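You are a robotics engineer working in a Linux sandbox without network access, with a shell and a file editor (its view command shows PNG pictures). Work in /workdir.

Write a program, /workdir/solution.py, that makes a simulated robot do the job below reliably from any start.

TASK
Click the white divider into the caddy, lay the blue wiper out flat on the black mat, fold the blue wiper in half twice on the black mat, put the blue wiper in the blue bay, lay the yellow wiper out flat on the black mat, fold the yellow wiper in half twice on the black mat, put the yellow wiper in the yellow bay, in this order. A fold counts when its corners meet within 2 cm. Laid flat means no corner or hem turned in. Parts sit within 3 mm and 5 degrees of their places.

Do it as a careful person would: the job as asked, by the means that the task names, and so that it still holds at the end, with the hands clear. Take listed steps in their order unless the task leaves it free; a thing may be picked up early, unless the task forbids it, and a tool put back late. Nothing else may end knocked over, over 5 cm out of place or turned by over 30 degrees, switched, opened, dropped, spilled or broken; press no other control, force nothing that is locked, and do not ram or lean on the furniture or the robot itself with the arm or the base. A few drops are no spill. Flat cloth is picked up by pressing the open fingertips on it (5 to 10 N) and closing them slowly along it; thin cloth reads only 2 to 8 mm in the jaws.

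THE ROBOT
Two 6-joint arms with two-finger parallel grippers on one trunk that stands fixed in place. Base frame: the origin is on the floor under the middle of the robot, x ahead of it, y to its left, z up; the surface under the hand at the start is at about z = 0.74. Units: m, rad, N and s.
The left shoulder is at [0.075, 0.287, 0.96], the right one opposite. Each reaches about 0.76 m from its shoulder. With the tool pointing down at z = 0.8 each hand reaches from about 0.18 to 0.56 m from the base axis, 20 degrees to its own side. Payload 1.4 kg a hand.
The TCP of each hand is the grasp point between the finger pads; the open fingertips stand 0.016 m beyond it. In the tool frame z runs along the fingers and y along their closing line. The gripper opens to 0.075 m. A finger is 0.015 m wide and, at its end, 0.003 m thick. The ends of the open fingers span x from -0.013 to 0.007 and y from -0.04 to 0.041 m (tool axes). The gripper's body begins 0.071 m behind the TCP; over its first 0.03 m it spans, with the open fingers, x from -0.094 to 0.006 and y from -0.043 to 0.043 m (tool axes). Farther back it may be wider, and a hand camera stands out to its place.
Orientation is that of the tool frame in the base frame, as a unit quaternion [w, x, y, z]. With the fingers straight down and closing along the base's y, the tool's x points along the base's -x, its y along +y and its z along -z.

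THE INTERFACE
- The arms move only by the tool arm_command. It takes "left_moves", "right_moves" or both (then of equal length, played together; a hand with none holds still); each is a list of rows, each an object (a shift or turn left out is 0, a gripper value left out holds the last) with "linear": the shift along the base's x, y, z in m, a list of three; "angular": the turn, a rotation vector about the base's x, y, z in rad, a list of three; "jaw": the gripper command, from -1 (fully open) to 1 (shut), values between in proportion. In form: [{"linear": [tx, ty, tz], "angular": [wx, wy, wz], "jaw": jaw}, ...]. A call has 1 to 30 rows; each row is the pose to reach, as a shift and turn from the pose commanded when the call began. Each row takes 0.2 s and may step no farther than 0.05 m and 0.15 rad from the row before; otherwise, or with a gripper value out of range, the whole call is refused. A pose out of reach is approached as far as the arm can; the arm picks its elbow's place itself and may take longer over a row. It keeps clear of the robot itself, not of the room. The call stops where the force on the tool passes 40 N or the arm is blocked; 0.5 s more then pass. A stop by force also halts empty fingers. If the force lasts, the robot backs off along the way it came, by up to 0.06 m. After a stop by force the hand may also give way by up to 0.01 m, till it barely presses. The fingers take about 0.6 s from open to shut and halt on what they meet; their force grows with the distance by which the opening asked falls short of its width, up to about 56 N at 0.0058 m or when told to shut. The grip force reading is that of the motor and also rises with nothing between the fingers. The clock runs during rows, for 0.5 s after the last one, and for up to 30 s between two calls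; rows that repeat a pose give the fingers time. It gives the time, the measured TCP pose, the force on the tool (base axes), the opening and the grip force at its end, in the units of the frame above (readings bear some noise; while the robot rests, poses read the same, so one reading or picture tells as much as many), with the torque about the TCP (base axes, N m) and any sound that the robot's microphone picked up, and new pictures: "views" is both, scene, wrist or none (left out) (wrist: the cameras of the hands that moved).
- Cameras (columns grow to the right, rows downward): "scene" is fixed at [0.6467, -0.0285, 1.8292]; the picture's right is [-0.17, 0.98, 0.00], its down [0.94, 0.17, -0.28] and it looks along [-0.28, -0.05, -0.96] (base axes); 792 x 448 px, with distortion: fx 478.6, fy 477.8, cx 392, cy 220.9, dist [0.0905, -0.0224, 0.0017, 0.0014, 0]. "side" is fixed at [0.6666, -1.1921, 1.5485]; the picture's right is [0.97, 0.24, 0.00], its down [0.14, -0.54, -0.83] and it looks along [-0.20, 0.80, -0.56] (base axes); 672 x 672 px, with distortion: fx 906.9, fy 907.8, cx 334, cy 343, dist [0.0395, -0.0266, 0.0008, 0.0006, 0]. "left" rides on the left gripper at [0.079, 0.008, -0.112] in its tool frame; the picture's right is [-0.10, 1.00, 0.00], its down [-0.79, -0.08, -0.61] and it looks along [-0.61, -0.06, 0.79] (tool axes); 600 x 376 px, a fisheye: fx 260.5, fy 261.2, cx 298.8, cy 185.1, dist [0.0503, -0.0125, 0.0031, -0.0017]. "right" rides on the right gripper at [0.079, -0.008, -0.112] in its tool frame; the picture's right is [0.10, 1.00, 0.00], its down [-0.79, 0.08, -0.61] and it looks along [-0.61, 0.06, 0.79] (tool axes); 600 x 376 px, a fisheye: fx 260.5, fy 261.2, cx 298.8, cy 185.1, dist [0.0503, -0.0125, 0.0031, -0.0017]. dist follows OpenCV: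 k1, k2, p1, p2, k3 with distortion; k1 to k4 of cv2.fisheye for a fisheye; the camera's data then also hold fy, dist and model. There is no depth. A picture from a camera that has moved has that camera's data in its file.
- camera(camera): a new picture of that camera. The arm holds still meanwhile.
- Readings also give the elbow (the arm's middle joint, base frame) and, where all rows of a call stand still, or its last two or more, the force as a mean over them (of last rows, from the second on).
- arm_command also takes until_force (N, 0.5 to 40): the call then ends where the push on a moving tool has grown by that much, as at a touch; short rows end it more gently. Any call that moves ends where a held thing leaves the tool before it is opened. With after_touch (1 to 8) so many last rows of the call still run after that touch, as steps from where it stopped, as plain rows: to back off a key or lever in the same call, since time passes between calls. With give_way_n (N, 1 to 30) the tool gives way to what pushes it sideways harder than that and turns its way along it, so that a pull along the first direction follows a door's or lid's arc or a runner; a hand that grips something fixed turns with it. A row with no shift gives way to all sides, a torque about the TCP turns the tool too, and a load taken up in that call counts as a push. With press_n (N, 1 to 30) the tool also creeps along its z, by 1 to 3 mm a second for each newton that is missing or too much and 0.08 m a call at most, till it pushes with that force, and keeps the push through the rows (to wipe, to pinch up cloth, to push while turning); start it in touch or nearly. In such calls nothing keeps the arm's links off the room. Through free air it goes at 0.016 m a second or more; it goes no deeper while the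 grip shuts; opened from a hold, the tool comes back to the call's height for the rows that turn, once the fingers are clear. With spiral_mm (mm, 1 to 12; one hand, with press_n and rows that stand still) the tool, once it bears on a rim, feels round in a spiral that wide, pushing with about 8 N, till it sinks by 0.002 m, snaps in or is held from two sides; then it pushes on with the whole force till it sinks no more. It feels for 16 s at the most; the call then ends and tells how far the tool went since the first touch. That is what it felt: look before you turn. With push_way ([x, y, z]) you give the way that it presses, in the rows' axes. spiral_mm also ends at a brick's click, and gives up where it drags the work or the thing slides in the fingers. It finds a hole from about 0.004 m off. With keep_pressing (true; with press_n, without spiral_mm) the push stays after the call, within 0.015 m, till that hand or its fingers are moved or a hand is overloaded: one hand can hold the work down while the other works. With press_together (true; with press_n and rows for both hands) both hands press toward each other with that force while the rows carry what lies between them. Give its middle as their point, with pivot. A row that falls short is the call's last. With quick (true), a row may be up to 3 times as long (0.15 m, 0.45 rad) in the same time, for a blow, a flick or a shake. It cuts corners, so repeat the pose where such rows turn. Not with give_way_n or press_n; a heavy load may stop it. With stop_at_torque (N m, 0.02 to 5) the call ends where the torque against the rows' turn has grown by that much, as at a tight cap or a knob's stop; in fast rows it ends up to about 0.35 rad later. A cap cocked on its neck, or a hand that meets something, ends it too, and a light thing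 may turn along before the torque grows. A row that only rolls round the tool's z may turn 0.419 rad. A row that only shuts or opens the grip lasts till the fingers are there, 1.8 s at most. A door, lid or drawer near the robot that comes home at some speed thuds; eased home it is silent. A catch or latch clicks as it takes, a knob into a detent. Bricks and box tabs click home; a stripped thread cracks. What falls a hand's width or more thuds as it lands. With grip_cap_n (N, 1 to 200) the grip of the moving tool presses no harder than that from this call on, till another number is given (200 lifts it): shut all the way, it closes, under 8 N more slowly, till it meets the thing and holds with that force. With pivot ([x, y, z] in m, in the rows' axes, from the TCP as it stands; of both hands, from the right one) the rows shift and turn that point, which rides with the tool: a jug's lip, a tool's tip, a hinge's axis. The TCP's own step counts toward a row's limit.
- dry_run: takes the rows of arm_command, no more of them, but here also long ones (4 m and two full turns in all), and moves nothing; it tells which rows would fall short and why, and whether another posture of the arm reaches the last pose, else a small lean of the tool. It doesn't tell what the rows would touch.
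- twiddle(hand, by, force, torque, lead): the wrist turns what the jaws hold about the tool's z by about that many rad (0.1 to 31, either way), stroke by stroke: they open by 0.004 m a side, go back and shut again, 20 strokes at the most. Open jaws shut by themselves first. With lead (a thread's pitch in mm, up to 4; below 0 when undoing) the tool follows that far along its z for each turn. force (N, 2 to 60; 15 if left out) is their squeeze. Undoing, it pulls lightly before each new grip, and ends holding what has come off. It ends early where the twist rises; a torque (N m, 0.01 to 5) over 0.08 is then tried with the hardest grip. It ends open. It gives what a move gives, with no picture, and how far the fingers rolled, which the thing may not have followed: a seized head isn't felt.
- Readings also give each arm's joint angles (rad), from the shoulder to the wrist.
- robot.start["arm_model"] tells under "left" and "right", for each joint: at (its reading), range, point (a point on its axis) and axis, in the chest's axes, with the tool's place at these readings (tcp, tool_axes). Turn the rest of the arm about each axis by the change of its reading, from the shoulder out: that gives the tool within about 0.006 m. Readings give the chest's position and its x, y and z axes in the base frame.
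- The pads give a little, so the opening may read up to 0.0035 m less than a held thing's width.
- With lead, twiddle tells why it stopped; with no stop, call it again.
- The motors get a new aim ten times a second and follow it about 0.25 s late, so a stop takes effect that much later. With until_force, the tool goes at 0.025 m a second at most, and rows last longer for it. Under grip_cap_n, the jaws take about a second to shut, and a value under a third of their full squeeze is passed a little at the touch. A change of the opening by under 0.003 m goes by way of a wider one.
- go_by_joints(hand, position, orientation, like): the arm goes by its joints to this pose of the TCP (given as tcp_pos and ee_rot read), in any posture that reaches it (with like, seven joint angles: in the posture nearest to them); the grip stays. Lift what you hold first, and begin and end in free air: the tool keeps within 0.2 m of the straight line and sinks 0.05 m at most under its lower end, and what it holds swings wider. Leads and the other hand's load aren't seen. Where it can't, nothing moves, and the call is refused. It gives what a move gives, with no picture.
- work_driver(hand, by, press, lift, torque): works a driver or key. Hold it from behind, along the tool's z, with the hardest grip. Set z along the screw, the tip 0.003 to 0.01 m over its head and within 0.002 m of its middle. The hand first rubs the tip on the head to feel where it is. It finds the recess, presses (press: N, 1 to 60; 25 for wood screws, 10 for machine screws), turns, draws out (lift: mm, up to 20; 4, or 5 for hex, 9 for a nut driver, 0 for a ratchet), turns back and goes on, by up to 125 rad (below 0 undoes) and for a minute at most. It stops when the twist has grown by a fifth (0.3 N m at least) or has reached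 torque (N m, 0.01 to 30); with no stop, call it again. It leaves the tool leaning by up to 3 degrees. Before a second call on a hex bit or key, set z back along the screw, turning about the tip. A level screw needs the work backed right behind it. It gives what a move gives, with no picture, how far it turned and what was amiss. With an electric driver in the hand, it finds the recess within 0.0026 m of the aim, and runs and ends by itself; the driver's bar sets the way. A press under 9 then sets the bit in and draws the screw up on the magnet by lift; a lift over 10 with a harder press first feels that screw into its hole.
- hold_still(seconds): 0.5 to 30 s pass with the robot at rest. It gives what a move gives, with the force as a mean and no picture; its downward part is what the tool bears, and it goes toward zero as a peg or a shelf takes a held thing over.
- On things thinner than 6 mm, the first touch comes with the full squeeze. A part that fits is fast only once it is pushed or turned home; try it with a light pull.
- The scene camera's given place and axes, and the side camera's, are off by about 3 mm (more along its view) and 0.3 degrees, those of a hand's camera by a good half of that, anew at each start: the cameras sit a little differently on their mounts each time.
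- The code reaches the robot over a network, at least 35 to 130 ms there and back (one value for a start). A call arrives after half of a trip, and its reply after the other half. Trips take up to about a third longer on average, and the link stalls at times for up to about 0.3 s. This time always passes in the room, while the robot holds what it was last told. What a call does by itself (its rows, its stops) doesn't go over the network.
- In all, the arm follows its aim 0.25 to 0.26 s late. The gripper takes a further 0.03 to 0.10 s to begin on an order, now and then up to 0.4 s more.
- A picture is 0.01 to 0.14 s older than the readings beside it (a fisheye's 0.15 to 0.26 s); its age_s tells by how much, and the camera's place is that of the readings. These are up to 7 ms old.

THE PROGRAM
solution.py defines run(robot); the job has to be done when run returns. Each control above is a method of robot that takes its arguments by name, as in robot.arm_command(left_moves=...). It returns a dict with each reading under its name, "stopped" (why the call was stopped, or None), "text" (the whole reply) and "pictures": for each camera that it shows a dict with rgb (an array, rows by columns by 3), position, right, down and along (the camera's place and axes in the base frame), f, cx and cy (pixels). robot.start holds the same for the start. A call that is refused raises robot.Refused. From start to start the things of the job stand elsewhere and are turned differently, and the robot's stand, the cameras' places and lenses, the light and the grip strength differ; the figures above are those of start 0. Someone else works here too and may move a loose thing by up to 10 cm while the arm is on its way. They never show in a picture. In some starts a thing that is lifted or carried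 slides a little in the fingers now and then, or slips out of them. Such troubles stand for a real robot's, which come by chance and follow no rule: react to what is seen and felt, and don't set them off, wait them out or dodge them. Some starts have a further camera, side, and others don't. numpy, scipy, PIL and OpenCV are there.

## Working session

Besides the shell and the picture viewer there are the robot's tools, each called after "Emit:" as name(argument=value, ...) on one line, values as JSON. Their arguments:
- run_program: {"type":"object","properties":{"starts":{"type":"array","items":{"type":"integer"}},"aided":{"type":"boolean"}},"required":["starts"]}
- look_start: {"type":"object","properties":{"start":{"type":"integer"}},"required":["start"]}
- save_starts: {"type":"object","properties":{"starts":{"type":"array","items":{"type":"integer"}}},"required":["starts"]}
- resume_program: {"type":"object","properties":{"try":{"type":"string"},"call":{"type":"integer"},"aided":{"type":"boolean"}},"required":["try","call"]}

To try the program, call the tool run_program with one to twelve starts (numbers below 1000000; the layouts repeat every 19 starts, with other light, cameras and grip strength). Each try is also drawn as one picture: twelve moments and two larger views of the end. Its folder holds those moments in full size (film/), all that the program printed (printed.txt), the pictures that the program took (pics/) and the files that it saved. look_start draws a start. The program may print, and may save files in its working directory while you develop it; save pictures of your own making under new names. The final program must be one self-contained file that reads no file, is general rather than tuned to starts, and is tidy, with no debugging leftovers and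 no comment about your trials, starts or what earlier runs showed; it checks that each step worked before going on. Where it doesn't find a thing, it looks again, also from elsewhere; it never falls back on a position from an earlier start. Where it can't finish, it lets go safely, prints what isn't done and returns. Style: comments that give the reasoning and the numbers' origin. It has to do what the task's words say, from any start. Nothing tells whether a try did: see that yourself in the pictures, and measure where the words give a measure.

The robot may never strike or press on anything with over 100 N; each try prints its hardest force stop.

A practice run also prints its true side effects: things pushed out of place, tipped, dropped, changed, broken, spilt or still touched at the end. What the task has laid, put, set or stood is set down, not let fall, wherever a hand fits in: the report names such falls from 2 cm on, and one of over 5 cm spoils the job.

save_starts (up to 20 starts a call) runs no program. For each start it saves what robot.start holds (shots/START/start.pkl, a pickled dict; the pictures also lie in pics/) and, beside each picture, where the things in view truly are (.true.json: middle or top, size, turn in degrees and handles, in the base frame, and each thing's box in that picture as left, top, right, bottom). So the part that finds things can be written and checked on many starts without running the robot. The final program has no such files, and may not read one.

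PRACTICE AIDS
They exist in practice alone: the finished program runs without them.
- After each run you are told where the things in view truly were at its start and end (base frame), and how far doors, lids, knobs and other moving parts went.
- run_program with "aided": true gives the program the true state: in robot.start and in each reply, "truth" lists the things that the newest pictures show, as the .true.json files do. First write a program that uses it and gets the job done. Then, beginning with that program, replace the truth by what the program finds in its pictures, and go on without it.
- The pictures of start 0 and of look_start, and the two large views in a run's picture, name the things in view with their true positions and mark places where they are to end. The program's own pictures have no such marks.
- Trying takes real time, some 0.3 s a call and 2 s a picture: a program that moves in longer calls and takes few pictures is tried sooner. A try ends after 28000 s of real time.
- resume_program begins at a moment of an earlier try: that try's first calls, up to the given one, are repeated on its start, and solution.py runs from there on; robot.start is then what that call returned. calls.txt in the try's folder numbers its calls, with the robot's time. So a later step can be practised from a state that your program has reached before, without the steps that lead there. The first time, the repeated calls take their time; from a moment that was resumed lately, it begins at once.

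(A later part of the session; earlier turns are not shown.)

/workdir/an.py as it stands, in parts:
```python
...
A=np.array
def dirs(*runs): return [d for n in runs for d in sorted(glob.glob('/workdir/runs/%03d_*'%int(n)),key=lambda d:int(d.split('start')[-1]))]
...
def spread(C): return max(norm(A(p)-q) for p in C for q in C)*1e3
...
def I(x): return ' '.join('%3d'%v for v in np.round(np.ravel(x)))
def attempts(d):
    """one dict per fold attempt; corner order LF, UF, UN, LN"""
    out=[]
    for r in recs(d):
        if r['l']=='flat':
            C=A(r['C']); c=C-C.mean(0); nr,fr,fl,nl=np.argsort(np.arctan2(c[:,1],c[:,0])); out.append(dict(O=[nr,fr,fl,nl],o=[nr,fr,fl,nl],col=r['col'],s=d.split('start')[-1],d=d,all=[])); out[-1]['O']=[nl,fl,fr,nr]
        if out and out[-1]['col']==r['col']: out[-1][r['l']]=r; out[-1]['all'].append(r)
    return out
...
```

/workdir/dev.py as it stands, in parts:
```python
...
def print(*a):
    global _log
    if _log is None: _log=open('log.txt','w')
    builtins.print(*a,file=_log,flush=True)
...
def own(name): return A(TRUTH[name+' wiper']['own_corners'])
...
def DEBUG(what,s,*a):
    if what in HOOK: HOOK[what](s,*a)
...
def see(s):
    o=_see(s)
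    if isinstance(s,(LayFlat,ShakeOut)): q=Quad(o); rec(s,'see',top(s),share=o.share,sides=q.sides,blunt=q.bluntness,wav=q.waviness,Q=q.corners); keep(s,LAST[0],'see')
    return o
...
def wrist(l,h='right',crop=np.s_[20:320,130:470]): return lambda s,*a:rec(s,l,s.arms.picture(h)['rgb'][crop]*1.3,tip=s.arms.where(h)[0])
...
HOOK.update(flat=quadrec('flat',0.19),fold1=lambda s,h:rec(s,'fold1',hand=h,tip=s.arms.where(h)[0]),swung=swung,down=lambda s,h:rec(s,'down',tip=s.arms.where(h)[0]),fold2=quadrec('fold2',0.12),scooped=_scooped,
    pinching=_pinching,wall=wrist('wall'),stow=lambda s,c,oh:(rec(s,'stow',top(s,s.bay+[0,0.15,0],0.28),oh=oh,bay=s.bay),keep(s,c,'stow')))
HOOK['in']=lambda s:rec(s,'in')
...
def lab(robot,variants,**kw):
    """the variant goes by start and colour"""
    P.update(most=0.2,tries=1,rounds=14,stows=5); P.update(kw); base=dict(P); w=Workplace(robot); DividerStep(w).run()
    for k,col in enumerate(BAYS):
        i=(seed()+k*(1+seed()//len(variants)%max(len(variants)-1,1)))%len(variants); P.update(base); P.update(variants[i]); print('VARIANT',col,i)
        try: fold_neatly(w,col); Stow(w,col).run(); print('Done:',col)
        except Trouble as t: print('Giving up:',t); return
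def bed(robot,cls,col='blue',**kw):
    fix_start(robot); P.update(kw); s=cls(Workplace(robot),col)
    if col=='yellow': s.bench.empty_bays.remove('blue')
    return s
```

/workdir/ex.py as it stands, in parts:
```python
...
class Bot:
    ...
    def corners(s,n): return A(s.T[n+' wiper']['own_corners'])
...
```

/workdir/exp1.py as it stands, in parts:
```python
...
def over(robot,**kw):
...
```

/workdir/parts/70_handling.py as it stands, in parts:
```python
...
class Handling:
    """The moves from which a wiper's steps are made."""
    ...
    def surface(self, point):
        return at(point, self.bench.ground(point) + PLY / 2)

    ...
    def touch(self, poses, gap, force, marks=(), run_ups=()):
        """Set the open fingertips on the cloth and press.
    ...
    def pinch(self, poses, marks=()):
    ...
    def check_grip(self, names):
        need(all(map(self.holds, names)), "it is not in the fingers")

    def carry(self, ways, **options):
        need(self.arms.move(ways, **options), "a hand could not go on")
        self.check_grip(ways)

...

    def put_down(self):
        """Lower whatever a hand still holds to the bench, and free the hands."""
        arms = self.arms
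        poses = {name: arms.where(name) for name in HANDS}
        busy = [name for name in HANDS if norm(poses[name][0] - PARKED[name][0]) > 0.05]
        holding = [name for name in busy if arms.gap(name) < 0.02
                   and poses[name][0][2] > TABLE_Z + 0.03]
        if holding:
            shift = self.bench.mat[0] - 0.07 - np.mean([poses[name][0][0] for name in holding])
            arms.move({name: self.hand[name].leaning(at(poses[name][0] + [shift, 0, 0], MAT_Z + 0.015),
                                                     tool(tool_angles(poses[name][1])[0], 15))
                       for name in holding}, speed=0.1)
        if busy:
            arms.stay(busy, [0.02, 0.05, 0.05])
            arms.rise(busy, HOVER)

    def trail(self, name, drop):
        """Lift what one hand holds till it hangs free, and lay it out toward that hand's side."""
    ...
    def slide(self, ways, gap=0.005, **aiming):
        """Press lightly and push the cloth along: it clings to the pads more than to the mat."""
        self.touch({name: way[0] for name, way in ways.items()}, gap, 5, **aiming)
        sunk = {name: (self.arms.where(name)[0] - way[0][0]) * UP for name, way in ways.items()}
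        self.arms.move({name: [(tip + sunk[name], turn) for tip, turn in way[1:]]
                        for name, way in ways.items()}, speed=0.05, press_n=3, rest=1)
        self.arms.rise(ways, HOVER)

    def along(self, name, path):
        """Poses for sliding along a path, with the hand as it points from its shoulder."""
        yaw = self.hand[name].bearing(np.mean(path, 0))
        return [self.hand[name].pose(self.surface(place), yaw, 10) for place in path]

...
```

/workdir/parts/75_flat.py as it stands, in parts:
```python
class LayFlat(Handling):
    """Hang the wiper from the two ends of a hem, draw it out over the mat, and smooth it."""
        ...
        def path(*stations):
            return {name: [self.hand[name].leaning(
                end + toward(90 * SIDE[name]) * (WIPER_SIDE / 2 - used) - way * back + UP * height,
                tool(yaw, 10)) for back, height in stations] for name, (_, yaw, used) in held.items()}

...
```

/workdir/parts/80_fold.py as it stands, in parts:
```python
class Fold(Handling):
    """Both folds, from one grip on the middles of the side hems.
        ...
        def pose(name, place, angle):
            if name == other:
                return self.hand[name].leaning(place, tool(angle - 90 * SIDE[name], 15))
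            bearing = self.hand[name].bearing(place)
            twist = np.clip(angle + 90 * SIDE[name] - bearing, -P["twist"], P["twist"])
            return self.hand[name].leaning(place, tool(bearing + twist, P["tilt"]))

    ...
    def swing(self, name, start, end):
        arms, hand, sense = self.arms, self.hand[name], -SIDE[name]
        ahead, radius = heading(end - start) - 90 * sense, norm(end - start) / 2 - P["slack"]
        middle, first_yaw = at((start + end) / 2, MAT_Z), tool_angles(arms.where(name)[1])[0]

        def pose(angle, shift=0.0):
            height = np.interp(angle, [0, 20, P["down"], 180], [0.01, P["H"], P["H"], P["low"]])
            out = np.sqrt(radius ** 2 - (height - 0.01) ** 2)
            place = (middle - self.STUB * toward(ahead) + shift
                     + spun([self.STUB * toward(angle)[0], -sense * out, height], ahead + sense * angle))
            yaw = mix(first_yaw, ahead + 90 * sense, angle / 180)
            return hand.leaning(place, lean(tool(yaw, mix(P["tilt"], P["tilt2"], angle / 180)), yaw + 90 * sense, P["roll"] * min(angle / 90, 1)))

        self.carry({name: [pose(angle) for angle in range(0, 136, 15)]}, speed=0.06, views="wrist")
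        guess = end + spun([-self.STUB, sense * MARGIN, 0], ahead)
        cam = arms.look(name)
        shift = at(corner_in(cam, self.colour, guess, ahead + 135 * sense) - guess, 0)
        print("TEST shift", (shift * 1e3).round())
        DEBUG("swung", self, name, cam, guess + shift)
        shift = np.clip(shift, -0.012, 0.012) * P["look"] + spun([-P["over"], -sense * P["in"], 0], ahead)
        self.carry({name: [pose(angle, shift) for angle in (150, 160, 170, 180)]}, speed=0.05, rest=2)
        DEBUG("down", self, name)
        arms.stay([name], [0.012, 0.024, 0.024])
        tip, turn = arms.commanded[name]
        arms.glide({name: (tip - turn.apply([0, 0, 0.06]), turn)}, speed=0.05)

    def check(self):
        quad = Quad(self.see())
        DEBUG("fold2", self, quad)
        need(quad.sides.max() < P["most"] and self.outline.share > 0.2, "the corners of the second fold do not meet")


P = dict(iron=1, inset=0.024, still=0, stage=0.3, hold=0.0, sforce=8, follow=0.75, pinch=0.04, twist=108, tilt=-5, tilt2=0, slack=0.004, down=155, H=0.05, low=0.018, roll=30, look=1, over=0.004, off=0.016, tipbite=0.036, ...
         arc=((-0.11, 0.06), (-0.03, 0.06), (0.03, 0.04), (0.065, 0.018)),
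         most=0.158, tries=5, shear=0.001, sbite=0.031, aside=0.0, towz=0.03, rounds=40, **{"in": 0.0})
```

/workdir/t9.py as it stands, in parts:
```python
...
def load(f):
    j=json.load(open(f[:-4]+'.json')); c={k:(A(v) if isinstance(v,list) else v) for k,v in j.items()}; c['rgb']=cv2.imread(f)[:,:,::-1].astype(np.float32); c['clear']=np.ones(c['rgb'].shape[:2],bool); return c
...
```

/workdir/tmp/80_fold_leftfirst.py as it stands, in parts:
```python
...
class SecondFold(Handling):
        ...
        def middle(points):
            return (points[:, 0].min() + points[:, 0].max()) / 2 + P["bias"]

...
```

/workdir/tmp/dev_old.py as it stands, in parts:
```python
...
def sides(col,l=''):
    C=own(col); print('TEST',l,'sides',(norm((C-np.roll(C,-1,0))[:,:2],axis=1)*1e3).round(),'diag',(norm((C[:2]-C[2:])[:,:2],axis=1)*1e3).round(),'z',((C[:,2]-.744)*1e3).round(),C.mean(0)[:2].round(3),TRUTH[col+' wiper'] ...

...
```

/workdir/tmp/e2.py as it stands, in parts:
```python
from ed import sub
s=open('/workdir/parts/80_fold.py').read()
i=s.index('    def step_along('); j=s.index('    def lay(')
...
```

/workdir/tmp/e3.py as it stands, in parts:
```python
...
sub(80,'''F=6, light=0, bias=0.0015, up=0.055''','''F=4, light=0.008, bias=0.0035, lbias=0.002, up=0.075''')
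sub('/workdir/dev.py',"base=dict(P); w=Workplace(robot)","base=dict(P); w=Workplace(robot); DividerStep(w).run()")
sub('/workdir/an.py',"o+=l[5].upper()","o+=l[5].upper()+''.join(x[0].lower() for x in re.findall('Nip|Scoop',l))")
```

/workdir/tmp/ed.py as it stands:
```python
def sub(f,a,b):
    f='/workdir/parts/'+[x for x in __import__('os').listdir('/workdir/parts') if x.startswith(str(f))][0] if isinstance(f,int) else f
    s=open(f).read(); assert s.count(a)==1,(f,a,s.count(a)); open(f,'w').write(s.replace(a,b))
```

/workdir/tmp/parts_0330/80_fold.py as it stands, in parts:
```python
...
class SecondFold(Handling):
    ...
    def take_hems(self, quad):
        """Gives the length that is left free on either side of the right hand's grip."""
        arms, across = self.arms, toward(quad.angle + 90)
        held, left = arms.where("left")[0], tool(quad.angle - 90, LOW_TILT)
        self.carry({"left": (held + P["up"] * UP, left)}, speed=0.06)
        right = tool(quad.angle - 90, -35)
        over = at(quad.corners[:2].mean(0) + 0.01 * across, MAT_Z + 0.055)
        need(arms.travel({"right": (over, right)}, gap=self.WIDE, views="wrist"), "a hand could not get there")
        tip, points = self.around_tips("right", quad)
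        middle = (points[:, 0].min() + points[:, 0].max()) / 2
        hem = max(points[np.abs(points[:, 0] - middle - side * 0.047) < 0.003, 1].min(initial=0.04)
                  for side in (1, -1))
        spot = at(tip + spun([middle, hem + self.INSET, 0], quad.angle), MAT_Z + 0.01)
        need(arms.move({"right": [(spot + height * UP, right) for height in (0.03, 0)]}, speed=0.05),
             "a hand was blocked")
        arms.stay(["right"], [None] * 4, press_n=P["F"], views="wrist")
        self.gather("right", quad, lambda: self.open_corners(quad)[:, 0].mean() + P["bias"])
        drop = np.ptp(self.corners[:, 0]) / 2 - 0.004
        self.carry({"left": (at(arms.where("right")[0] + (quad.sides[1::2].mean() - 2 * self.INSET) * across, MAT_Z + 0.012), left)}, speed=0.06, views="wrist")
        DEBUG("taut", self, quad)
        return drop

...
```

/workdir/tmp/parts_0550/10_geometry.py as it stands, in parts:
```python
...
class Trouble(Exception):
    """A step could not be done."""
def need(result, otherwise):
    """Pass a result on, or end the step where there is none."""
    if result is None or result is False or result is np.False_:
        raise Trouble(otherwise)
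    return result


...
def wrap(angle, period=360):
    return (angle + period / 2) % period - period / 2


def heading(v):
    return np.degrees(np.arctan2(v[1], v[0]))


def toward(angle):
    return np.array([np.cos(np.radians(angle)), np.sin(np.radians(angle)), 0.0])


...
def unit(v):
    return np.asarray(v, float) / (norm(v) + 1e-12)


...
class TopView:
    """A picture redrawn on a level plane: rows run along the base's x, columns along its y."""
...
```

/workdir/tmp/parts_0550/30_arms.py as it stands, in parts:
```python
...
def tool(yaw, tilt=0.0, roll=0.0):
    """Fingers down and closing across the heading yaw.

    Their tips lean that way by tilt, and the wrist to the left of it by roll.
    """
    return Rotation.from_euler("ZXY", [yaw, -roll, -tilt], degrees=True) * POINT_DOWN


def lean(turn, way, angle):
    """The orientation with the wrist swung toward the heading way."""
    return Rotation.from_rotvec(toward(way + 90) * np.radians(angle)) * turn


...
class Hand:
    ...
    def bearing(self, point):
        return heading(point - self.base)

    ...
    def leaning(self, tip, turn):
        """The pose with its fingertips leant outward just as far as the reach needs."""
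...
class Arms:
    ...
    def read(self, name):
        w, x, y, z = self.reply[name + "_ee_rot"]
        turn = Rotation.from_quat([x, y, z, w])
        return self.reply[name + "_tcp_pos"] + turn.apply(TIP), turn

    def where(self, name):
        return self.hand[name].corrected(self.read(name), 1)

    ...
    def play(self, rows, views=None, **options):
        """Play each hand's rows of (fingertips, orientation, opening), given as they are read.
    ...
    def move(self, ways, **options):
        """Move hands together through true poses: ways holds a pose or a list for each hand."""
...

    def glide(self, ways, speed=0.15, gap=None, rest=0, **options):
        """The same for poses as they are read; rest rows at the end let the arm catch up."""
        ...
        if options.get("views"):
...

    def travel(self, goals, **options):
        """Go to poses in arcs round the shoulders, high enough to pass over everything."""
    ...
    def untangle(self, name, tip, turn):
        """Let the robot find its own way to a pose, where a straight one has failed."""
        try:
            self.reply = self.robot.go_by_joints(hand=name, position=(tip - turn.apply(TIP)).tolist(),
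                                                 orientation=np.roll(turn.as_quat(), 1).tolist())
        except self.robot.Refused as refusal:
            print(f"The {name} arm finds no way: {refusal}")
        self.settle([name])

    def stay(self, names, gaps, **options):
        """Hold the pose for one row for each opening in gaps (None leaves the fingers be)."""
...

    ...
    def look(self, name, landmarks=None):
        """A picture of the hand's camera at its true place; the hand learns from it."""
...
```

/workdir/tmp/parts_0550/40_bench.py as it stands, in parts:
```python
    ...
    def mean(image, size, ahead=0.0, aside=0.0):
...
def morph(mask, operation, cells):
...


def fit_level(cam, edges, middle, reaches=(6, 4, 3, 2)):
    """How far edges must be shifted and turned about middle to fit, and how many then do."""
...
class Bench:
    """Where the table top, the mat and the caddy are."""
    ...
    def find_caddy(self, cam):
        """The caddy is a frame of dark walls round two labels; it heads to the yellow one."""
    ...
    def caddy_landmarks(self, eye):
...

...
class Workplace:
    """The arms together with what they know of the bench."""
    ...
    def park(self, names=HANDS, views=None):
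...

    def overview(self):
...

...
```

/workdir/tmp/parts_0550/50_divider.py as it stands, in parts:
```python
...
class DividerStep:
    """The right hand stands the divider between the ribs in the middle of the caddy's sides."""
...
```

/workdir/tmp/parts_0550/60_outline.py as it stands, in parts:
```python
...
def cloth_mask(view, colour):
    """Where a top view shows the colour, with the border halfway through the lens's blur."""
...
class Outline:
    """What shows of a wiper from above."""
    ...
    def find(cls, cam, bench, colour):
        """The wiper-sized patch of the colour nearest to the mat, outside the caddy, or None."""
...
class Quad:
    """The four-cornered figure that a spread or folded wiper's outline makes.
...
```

View /workdir/tmp/a.png

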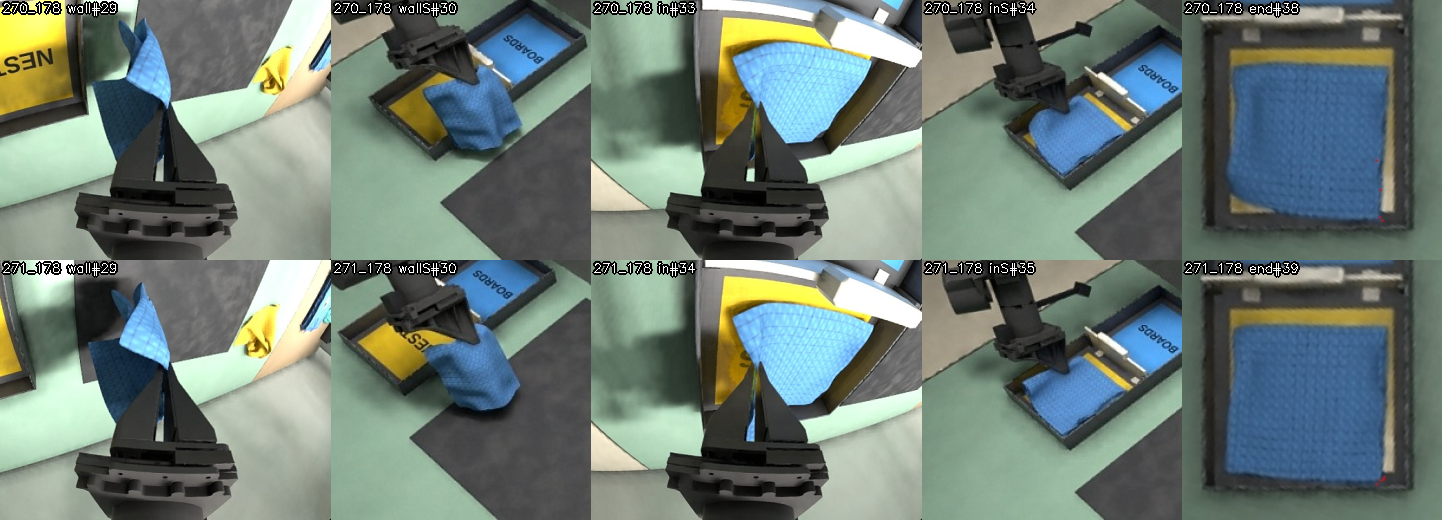

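```bash
cd /workdir; cat > tmp/feat.py <<'EOF'
import sys; sys.path.insert(0,'/workdir')
from dev import *
import an
rows=[]
for d in an.dirs(*sys.argv[1:]):
    for a in an.attempts(d):
        if 'fold2' not in a: continue
        r=a['fold2']; cam,T,b=pickle.load(open(glob.glob(d+'/k%03d_*fold2.pkl'%r['i'])[0],'rb')); B=Bench.__new__(Bench); B.__dict__=b
        o=Outline.find(cam,B,a['col']); q=Quad(o); ang=heading(q.corners[1]-q.corners[0]); u,v=toward(q.angle),toward(q.angle+90); p=o.points-q.middle; X,Y=p@u*1e3,p@v*1e3
        C=A(r['C'])[a['o']]; S=(C-C[3])*1e3
        rows.append((spread(C),'%s %4s%s =%2d/%2d | sides %s | xl %3d yf %3d wav %2d blunt %s sh %3d share %d| %s (%s)'%(d.split('/')[-1][:3],a['s'],a['col'][0],spread(C),spread(C[:,:2]),an.I(q.sides*1e3-140),np.ptp(X[Y>20])-140,np.ptp(Y[X>20])-140,q.waviness*1e3,an.I(q.bluntness[2:]*1e3),q.shear*1e3,o.share*1e3,an.I(S[:3,0]),an.I(S[:3,1]))))
builtins.print('\n'.join(r[1] for r in sorted(rows)))
EOF
cd tmp; python3 feat.py 264 265
```

```text
265  176y = 9/ 9 | sides   2   0   2   7 | xl   3 yf   1 wav  4 blunt  17  18 sh   1 share 250|  -2  -7  -1 (  0  -4   3)
264  162b =11/11 | sides   8   6   8   6 | xl   7 yf   7 wav  3 blunt  20  16 sh   2 share 265|   0  -2  -2 ( -9  -6   2)
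265  173b =11/10 | sides   4   6   5   3 | xl   4 yf   6 wav  1 blunt  18  13 sh   0 share 257|   2  -1  -7 ( -2   2   3)
265  180y =12/11 | sides   3   7   9   2 | xl   9 yf   6 wav  1 blunt  19  15 sh   0 share 263|   7   2   1 ( -7  -7   3)
264  162y =12/ 8 | sides   6   4   6   4 | xl   6 yf   4 wav  2 blunt  15  18 sh   0 share 258|   2   0   2 ( -5  -6   2)
265  178b =12/11 | sides   1   5  12   4 | xl  10 yf   6 wav  2 blunt  22  21 sh   3 share 265|   7   0  -1 ( -2   7   1)
265  179y =12/10 | sides   3   3   9   5 | xl   7 yf   4 wav  2 blunt  15  21 sh  -2 share 258|   7   4   1 (  8   5   5)
265  172b =13/11 | sides   7   9   2   3 | xl   6 yf   9 wav  2 blunt  21  13 sh   3 share 264|  -2  -6   0 ( -5   6   5)
265  175y =13/12 | sides   5   7   9   3 | xl  10 yf   7 wav  1 blunt  19  17 sh   2 share 265|   7   3   3 ( -2  -5   8)
265  181y =13/13 | sides   2   6  11   2 | xl   9 yf   6 wav  2 blunt  23  18 sh   5 share 261|   8   6  -1 (  0  -4   8)
264  160y =14/14 | sides   2   9   8   4 | xl   7 yf   8 wav  2 blunt  22  17 sh   2 share 260|   5  -3  -1 ( -7   5  -1)
265  177y =14/14 | sides   3  11  12   2 | xl  10 yf  10 wav  1 blunt  27  20 sh  -2 share 268|   8  -2   1 ( -4   6   2)
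264  169b =15/15 | sides   6   7   7   6 | xl   8 yf   8 wav  2 blunt  22  19 sh   2 share 266|   3  -6   0 (-10   2  -2)
264  164b =15/13 | sides   6   3   6   5 | xl   7 yf   4 wav  1 blunt  18  14 sh   1 share 258|   1  -5  -1 (-13  -4  -4)
265  180b =15/14 | sides   6  10  12   7 | xl  11 yf  10 wav  2 blunt  24  18 sh   2 share 272|   6   3   1 (-11  -3   3)
265  181b =16/11 | sides   8   6   6   8 | xl   6 yf   7 wav  3 blunt  22  15 sh   4 share 263|   5   2  -1 ( -5  -2   5)
265  183y =16/16 | sides   4  10   8   1 | xl   6 yf  10 wav  1 blunt  24  16 sh   0 share 262|   4  -5  -1 ( -6   8   3)
265  173y =17/13 | sides   2   8   9   1 | xl   7 yf   6 wav  2 blunt  22  16 sh   4 share 257|   7   0   0 ( -1  -7   7)
265  172y =18/14 | sides   1   4  12   5 | xl  10 yf   5 wav  1 blunt  15  22 sh   0 share 262|   8   6   1 ( 12  10   8)
264  168b =18/18 | sides   6  12   3   4 | xl   6 yf  11 wav  1 blunt  17  16 sh   4 share 268|  -2 -12  -2 (-11   4  -2)
264  169y =19/12 | sides   5  10   8  -1 | xl   9 yf   8 wav  3 blunt  17  17 sh  -4 share 261|   2   4   0 ( -7  -1   5)
265  177b =19/18 | sides   5   7   2   6 | xl   5 yf   8 wav  2 blunt  22  13 sh   3 share 262|   1  -7  -1 (-10   7   0)
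264  165y =20/14 | sides   4   6   4   4 | xl   4 yf   6 wav  1 blunt  18  16 sh  -2 share 259|  -3  -1  -1 (-13  -1   1)
265  174b =20/10 | sides   5   7  15   7 | xl  13 yf   9 wav  1 blunt  16  26 sh  -7 share 271|   1   8   1 ( -4   4   6)
265  176b =20/20 | sides   5  12  13   7 | xl  13 yf  10 wav  2 blunt  26  19 sh   4 share 273|   7   4  -1 (-13  -7   6)
264  161b =21/20 | sides   7   7   8   7 | xl   8 yf   8 wav  1 blunt  17  15 sh  -1 share 266|   6 -10   1 (-15  -2  -1)
265  175b =21/21 | sides   5   9   6   5 | xl   6 yf   9 wav  1 blunt  18  15 sh   2 share 265| -10 -10  -1 (-15   6   4)
264  163y =22/19 | sides   4  10   9   6 | xl   9 yf   8 wav  1 blunt  19  17 sh   0 share 264|   7  -2   0 (-15   2  -8)
265  183b =22/19 | sides   7   9   7   6 | xl  10 yf   9 wav  1 blunt  30  18 sh   3 share 269|  -8 -15  -7 (  8  12  -2)
264  160b =23/19 | sides   6   9   5   5 | xl   6 yf  11 wav  3 blunt  24  15 sh   5 share 266|   0 -15  -3 ( -7   5  -3)
264  164y =26/26 | sides   4  15   0  -1 | xl   4 yf  13 wav  3 blunt  33  23 sh   6 share 257|   0 -13   0 (  1  20  -3)
265  178y =26/26 | sides  -1   6  15   3 | xl  13 yf   6 wav  3 blunt  30  15 sh   5 share 266|  26  21  11 ( -5  -8   5)
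264  163b =26/26 | sides   5  17   3   4 | xl   7 yf  16 wav  3 blunt  13  19 sh   9 share 273|  -4 -21   0 ( -7  13  -1)
264  170b =26/25 | sides   6  11   2   5 | xl   4 yf  12 wav  2 blunt  33  19 sh   7 share 264|   1 -17  -2 ( -7  11  -3)
264  167y =26/26 | sides  10  15   6   4 | xl   8 yf  14 wav  3 blunt  26  24 sh   0 share 270|   5  -7  -1 (-12  12  -5)
264  161y =28/26 | sides   2   4  16  -2 | xl  14 yf   6 wav  3 blunt  31  24 sh   6 share 262|  23  13  10 (-14  -4  -1)
264  170y =31/31 | sides   4  19   7   1 | xl   6 yf  17 wav  2 blunt  42  22 sh   5 share 267|   4 -19  -3 (  1  22   3)
265  179b =31/29 | sides   6   6  10   3 | xl  12 yf  15 wav  8 blunt  39  15 sh   8 share 271|  -6 -24  -4 ( -4  18  -4)
264  165b =31/28 | sides   7   7  12   3 | xl  10 yf   9 wav  2 blunt  36  17 sh   0 share 265|  15  17   4 (-24 -18  -3)
264  167b =33/33 | sides   7  21   4   8 | xl  10 yf  18 wav  5 blunt  36  24 sh   6 share 274|   1 -17  -1 (-14  14  -6)
265  174y =38/38 | sides   5  14   7   5 | xl   7 yf  14 wav  2 blunt  39  19 sh   7 share 267|   4   3 -17 ( -4 -16  17)
264  168y =42/41 | sides   3  10   2   1 | xl   9 yf  10 wav  7 blunt  17  17 sh  -2 share 265| -16   1  -1 (-32   6   1)
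265  182b =49/49 | sides   9  38   7   4 | xl  17 yf  33 wav 13 blunt  17  18 sh   0 share 295|  14 -20  -1 (-13  23  -7)
264  166b =61/61 | sides  -1  23  -2  -1 | xl   9 yf  23 wav 15 blunt  31  20 sh  -9 share 275|  19  12  15 (-58  -8 -12)
```

```bash
cd /workdir; cp -r parts tmp/parts_0700; cat > parts/85_stow.py <<'EOF'

class ShakeOut(Handling):
    """Undo a poor fold: hung from a corner of its top ply, the wiper falls open."""

    def run(self):
        hand, quad = self.hand["left"], Quad(self.see())
        if self.outline.share > 0.7:
            return
        corner = quad.corners[2]  # after either fold, the far left one is the cloth's own
        spot = corner + 0.05 * unit(quad.middle - corner)
        self.pinch({"left": hand.pose(self.surface(spot) + PLY * UP, hand.bearing(spot), 10)})
        self.trail("left", WIPER_SIDE * 2 ** 0.5 - 0.05)


class Stow(Handling):
    """Tow the folded wiper by its second crease over the caddy's wall: so it cannot fall open.

    Any grip from above holds only the upper plies, which then run ahead of the rest. So the
    left hand arches the crease, and the right one takes it from the side, one finger under it.
    """

    ROLL = 58  # of the right hand: any flatter, and its body would meet the mat
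    HOLD = 0.027  # how far it reaches in over the crease

    def __init__(self, work, colour):
        super().__init__(work, colour)
        self.crease = -90  # the heading in which the second crease lies from the wiper's middle
        self.bay = self.way = None

    def run(self):
        bench = self.bench
        for _ in range(P.get("stows", 10)):
            cam = self.work.overview()
            bench.find_caddy(cam)
            self.bay, self.way = bench.bay(self.colour), wrap(bench.caddy_angle, 180) - 90
            self.outline, overhang = Outline.find(cam, bench, self.colour), self.overhang(cam)
            DEBUG("stow", self, cam, overhang)
            if not overhang and not self.outline:
                return bench.empty_bays.remove(self.colour)
            try:
                if overhang:
                    self.free(overhang)
                elif self.line_up(Quad(self.outline)):
                    self.take(Quad(self.outline))
                    self.tow()
            except Trouble as trouble:
                print(f"Putting the {self.colour} wiper away: {trouble}; trying again.")
                self.put_down()
        raise Trouble("it is not inside its bay")

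    def overhang(self, cam):
        """How far the cloth reaches back over the wall that it is towed across; 0 if it is off it."""
        view = TopView(cam, self.bay - 0.25, self.bay + 0.25, CADDY_RIM_Z, 0.002)
        points = view.points[morph(cloth_mask(view, self.colour), cv2.MORPH_OPEN, 2)]
        back = (self.bay - points) @ toward(self.way) - CADDY_SIZE[1] / 2
        return back.max() if np.sum((back > 0.004) & (back < 0.01)) > 5 else 0

    def free(self, overhang):
        """Slide cloth that lies across the wall off it, to the side on which most of it lies."""
        wall, inside = -CADDY_SIZE[1] / 2, WIPER_SIDE / 2 - overhang
        stroke = (wall + inside - 0.04, 0.05) if inside > 0.06 else (wall - overhang + 0.02, -0.26)
        self.outline = None
        self.slide({"right": self.along("right", self.bay + np.outer(stroke, toward(self.way)))})

    def line_up(self, quad):
        """Whether it lies before its bay with the crease ahead. If not, it is slid there."""
        self.crease += wrap(quad.angle - self.crease, 90)
        self.crease = self.way + wrap(self.crease - self.way)
        wall = self.bay - CADDY_SIZE[1] / 2 * toward(self.way)
        # Both hands have to reach it, and the right one needs 15 cm between crease and wall.
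        y = np.clip(quad.middle[1], max(-0.02, wall[1] + 0.24), 0.1)
        leeway = P["slope"] * (y - wall[1])
        place = np.array([np.clip(np.clip(quad.middle[0], wall[0] - leeway, wall[0] + leeway),
                                  0.34, 0.5), y, MAT_Z])
        angle = wrap(heading(wall - place) - self.crease)
        print("TEST stage", round(angle), quad.middle - place)
        if abs(angle) < P["askew"] and norm(quad.middle - place) < 0.035:
            return True
        if quad.middle[1] < -0.12:  # out of the left hand's reach: draw it back by its tail
            tail = 0.04 * unit(place - quad.middle)
            self.slide({"right": self.along("right", [quad.middle + tail, place + tail])})
        else:
            spots = quad.middle + np.outer([0.065, -0.065], toward(90 - angle / 2))
            self.turn(quad.middle, place, spots, angle)
            self.crease += angle
        return False

    def take(self, quad):
        arms, out, gap = self.arms, toward(self.crease), 0.045
        edge = at(quad.corners[np.argsort(quad.corners @ out)[2:]].mean(0), MAT_Z)
        arching = [OPEN, 0.068, 0.061, 0.055]  # that raises the lowest ply by about 15 mm
        self.touch({"left": self.hand["left"].leaning(edge - self.HOLD * out + 3 * PLY * UP,
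                                                      tool(self.crease, 32))}, OPEN, 7)
        arms.stay(["left"], arching[1:] + arching[-1:], press_n=7)
        turn = tool(self.crease + 90, 0, -self.ROLL)
        upward = turn.apply([0, 1, 0])  # from the lower finger to the upper one
        start = edge + 0.03 * out + upward * gap / 2
        need(arms.travel({"right": (start + 0.05 * (out + UP), turn)}, gap=gap, views="wrist"),
             "a hand could not get there")
        arms.look("right")
        need(arms.move({"right": [(start + height * UP, turn) for height in (0.023, 0.009)]},
                       speed=0.06), "a hand was blocked")
        arms.stay(["right"], [None] * 6, press_n=2)
        tip, turn = arms.commanded["right"]
        goal = start - (0.028 + self.HOLD) * out
        need(arms.glide({"right": (tip + at(goal - arms.where("right")[0], 0), turn)},
                        speed=0.03, press_n=2, rest=1), "a hand was blocked")
        DEBUG("under", self)
        arms.stay(["left"], arching[-2::-1] + [OPEN], press_n=7)
        tip, turn = arms.commanded["right"]
        arms.play({"right": [(tip - upward * (gap - now) / 2, turn, now)
                             for now in (*np.linspace(gap, 0, 7)[1:], 0, 0)]})
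        self.withdraw("left")
        self.work.park(["left"])
        DEBUG("scooped", self, ["right"])
        print("TEST hold", (arms.where("right")[0] - edge) * 1e3)
        self.check_grip(["right"])

    def tow(self):
        hand, way, held = self.hand["right"], toward(self.way), self.arms.where("right")[0]
        # It swings round behind the hand like a trailer, on a curve that leaves along the
        # crease's heading and ends square to the wall.
        gate = self.bay - 0.15 * way
        reach = norm(gate - held) / 3
        knots = np.array([held, held + reach * toward(self.crease), gate - reach * way, gate])
        stations = [(np.array([(1 - t) ** 3, 3 * t * (1 - t) ** 2, 3 * t * t * (1 - t), t ** 3]) @ knots,
                     0.03 + 0.03 * t ** 3, mix(self.crease, self.way, t), mix(self.ROLL, P["sroll"][0], t))
                    for t in np.linspace(0, 1, 8)]
        # Over the wall, the hand rights itself, so that the crease can go nearly to the far wall.
        stations += [(self.bay + ahead * way, height, self.way, roll) for ahead, height, roll in
                     ((-0.11, 0.07, P["sroll"][0]), (-0.03, 0.07, P["sroll"][1]), (0.03, 0.045, P["sroll"][2]), (P["far"], 0.025, P["sroll"][2]))]
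        poses = [hand.leaning(at(place, CADDY_FLOOR_Z + height), tool(crease + 90, 0, -roll))
                 for place, height, crease, roll in stations]
        self.carry({"right": poses[:9]}, speed=0.06, views="wrist")
        self.crease = self.way
        cam = self.arms.look("right")
        print("TEST caddy", len(fit_level(cam, self.bench.caddy_landmarks(cam["position"]), self.bench.caddy)[2]))
        DEBUG("wall", self)
        self.carry({"right": poses[9:]}, speed=0.06, rest=2)
        DEBUG("in", self)
        self.arms.stay(["right"], [0.008, 0.016, 0.016])
        self.withdraw("right")


def fold_neatly(work, colour):
    for _ in range(P.get("tries", 5)):
        LayFlat(work, colour).run()
        try:
            return Fold(work, colour).run()
        except Trouble as trouble:
            print(f"Folding the {colour} wiper: {trouble}; starting over.")
        shake = ShakeOut(work, colour)
        for _ in range(3):
            shake.put_down()
            try:
                shake.run()
                break
            except Trouble as trouble:
                print(f"Unfolding the {colour} wiper: {trouble}.")
    raise Trouble("its corners do not meet")


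def run(robot):
    steps = [("click the divider in", lambda: DividerStep(work).run())]
    for colour in BAYS:
        steps += [(f"lay out and fold the {colour} wiper", lambda c=colour: fold_neatly(work, c)),
                  (f"put the {colour} wiper in its bay", lambda c=colour: Stow(work, c).run())]
    work = None
    try:
        work = Workplace(robot)
        while steps:
            steps[0][1]()
            print("Done:", steps.pop(0)[0])
    except (Trouble, robot.Refused) as trouble:
        print(f"Giving up: {trouble}. Not done: {'; '.join(name for name, _ in steps)}.")
        if work:
            Handling(work, None).put_down()
            work.park()
EOF
cd tmp; python3 - <<'EOF'
from ed import sub
sub(70,'''    def put_down(self):''','''    def withdraw(self, name):
        """Draw leaning fingers back along themselves, so that they lift no cloth."""
        tip, turn = self.arms.commanded[name]
        self.arms.glide({name: (tip - turn.apply([0, 0, 0.07]), turn)}, speed=0.06)

    def put_down(self):''')
sub(80,'''        tip, turn = arms.commanded[name]
        arms.glide({name: (tip - turn.apply([0, 0, 0.06]), turn)}, speed=0.05)
''','''        self.withdraw(name)
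''')
sub(80,'''        need(quad.sides.max() < P["most"] and self.outline.share > 0.2, "the corners of the second fold do not meet")''',
'''        need(quad.sides.max() < WIPER_SIDE / 2 + 0.012 and quad.bluntness[2] < 0.028
             and quad.waviness < 0.005 and self.outline.share > 0.23, "its corners do not meet")''')
s=open('/workdir/parts/80_fold.py').read(); s=s[:s.index('P = dict(')]+'''P = dict(iron=0, inset=0.045, still=1, pinch=0.04, twist=108, tilt=-5, tilt2=0, slack=0.004, down=155, H=0.05, low=0.018, roll=42, look=1, over=0.004, off=0.016, tipbite=0.036, skew=1, spring=0.004,
         slope=0.35, askew=28, sroll=(50, 40, 20), far=0.058,
         tries=5, shear=0.014, rounds=40, **{"in": -0.009})

'''
open('/workdir/parts/80_fold.py','w').write(s)
sub('/workdir/dev.py',"wall=wrist('wall'),","wall=wrist('wall'),under=wrist('under'),")
EOF
cd ..; cat > solution.py <<'EOF'
import sys; sys.path.insert(0,'/workdir')
from dev import *
@guard
def run(robot):
    s=bed(robot,Stow); s.run(); builtins.print(spread(own('blue')))
EOF
python3 -c "
from dev import *
builtins.print((tool(0,0,-58)*lean(tool(0),-90,58).inv()).magnitude(), tool(0,0,-58).apply([0,1,0]))"
```

```text
0.0 [0.     0.5299 0.848 ]
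```

Emit:
resume_program(try="265_start178", call=65, aided=true)

```text
start 178: the program ran to its end; ended at 276 s after 23 calls; force stops 0; side effects: none; picture: runs/272_start178/film.png
truly, at the start (base frame, m): white divider middle [0.396, -0.275, 0.771], turned 0.0 degrees; blue wiper middle [0.325, 0.29, 0.763], its own corners [[0.246, 0.356, 0.741], [0.298, 0.286, 0.741], [0.316, 0.213, 0.741], [0.419, 0.348, 0.744]], 26% lying open; black mat top [0.47, -0.04, 0.743], turned -90.0 degrees; blue bay top [0.356, -0.41, 0.744], turned -90.0 degrees; yellow wiper middle [0.635, 0.287, 0.757], its own corners [[0.626, 0.358, 0.741], [0.681, 0.268, 0.741], [0.664, 0.173, 0.745], [0.512, 0.341, 0.741]], 35% lying open; yellow bay top [0.544, -0.41, 0.744], turned -90.0 degrees; wiper caddy middle [0.45, -0.41, 0.758], turned -90.0 degrees
truly, at the end (base frame, m): white divider middle [0.45, -0.41, 0.775], turned -90.0 degrees; blue wiper middle [0.359, -0.415, 0.748], its own corners [[0.42, -0.345, 0.745], [0.423, -0.345, 0.756], [0.419, -0.339, 0.754], [0.419, -0.344, 0.746]], 26% lying open; black mat top [0.47, -0.04, 0.743], turned -90.0 degrees; blue bay top [0.356, -0.41, 0.744], turned -90.0 degrees; yellow wiper middle [0.635, 0.287, 0.757], its own corners [[0.626, 0.358, 0.741], [0.681, 0.268, 0.741], [0.664, 0.173, 0.745], [0.512, 0.341, 0.741]], 35% lying open; yellow bay top [0.544, -0.41, 0.744], turned -90.0 degrees; wiper caddy middle [0.45, -0.41, 0.758], turned -90.0 degrees
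11.40175425099139
```

```bash
cd /workdir; grep  "TEST\|Error\|Put" runs/272*/log.txt | cut -c1-170 | tail -30
```

```text
TEST stage -10 [0.     0.     0.0025]
TEST still 0.0 0.16
TEST hold [ 2.1626 26.244  11.1116]
TEST caddy 77
```

```bash
cd /workdir; cat > solution.py <<'EOF'
import sys; sys.path.insert(0,'/workdir')
from dev import *
@guard
def run(robot):
    lab(robot,[{},{'in':-0.011,'over':0.002,'roll':45,'sroll':(40,30,15)}],tries=3)
EOF
```

```text
(no output)
```

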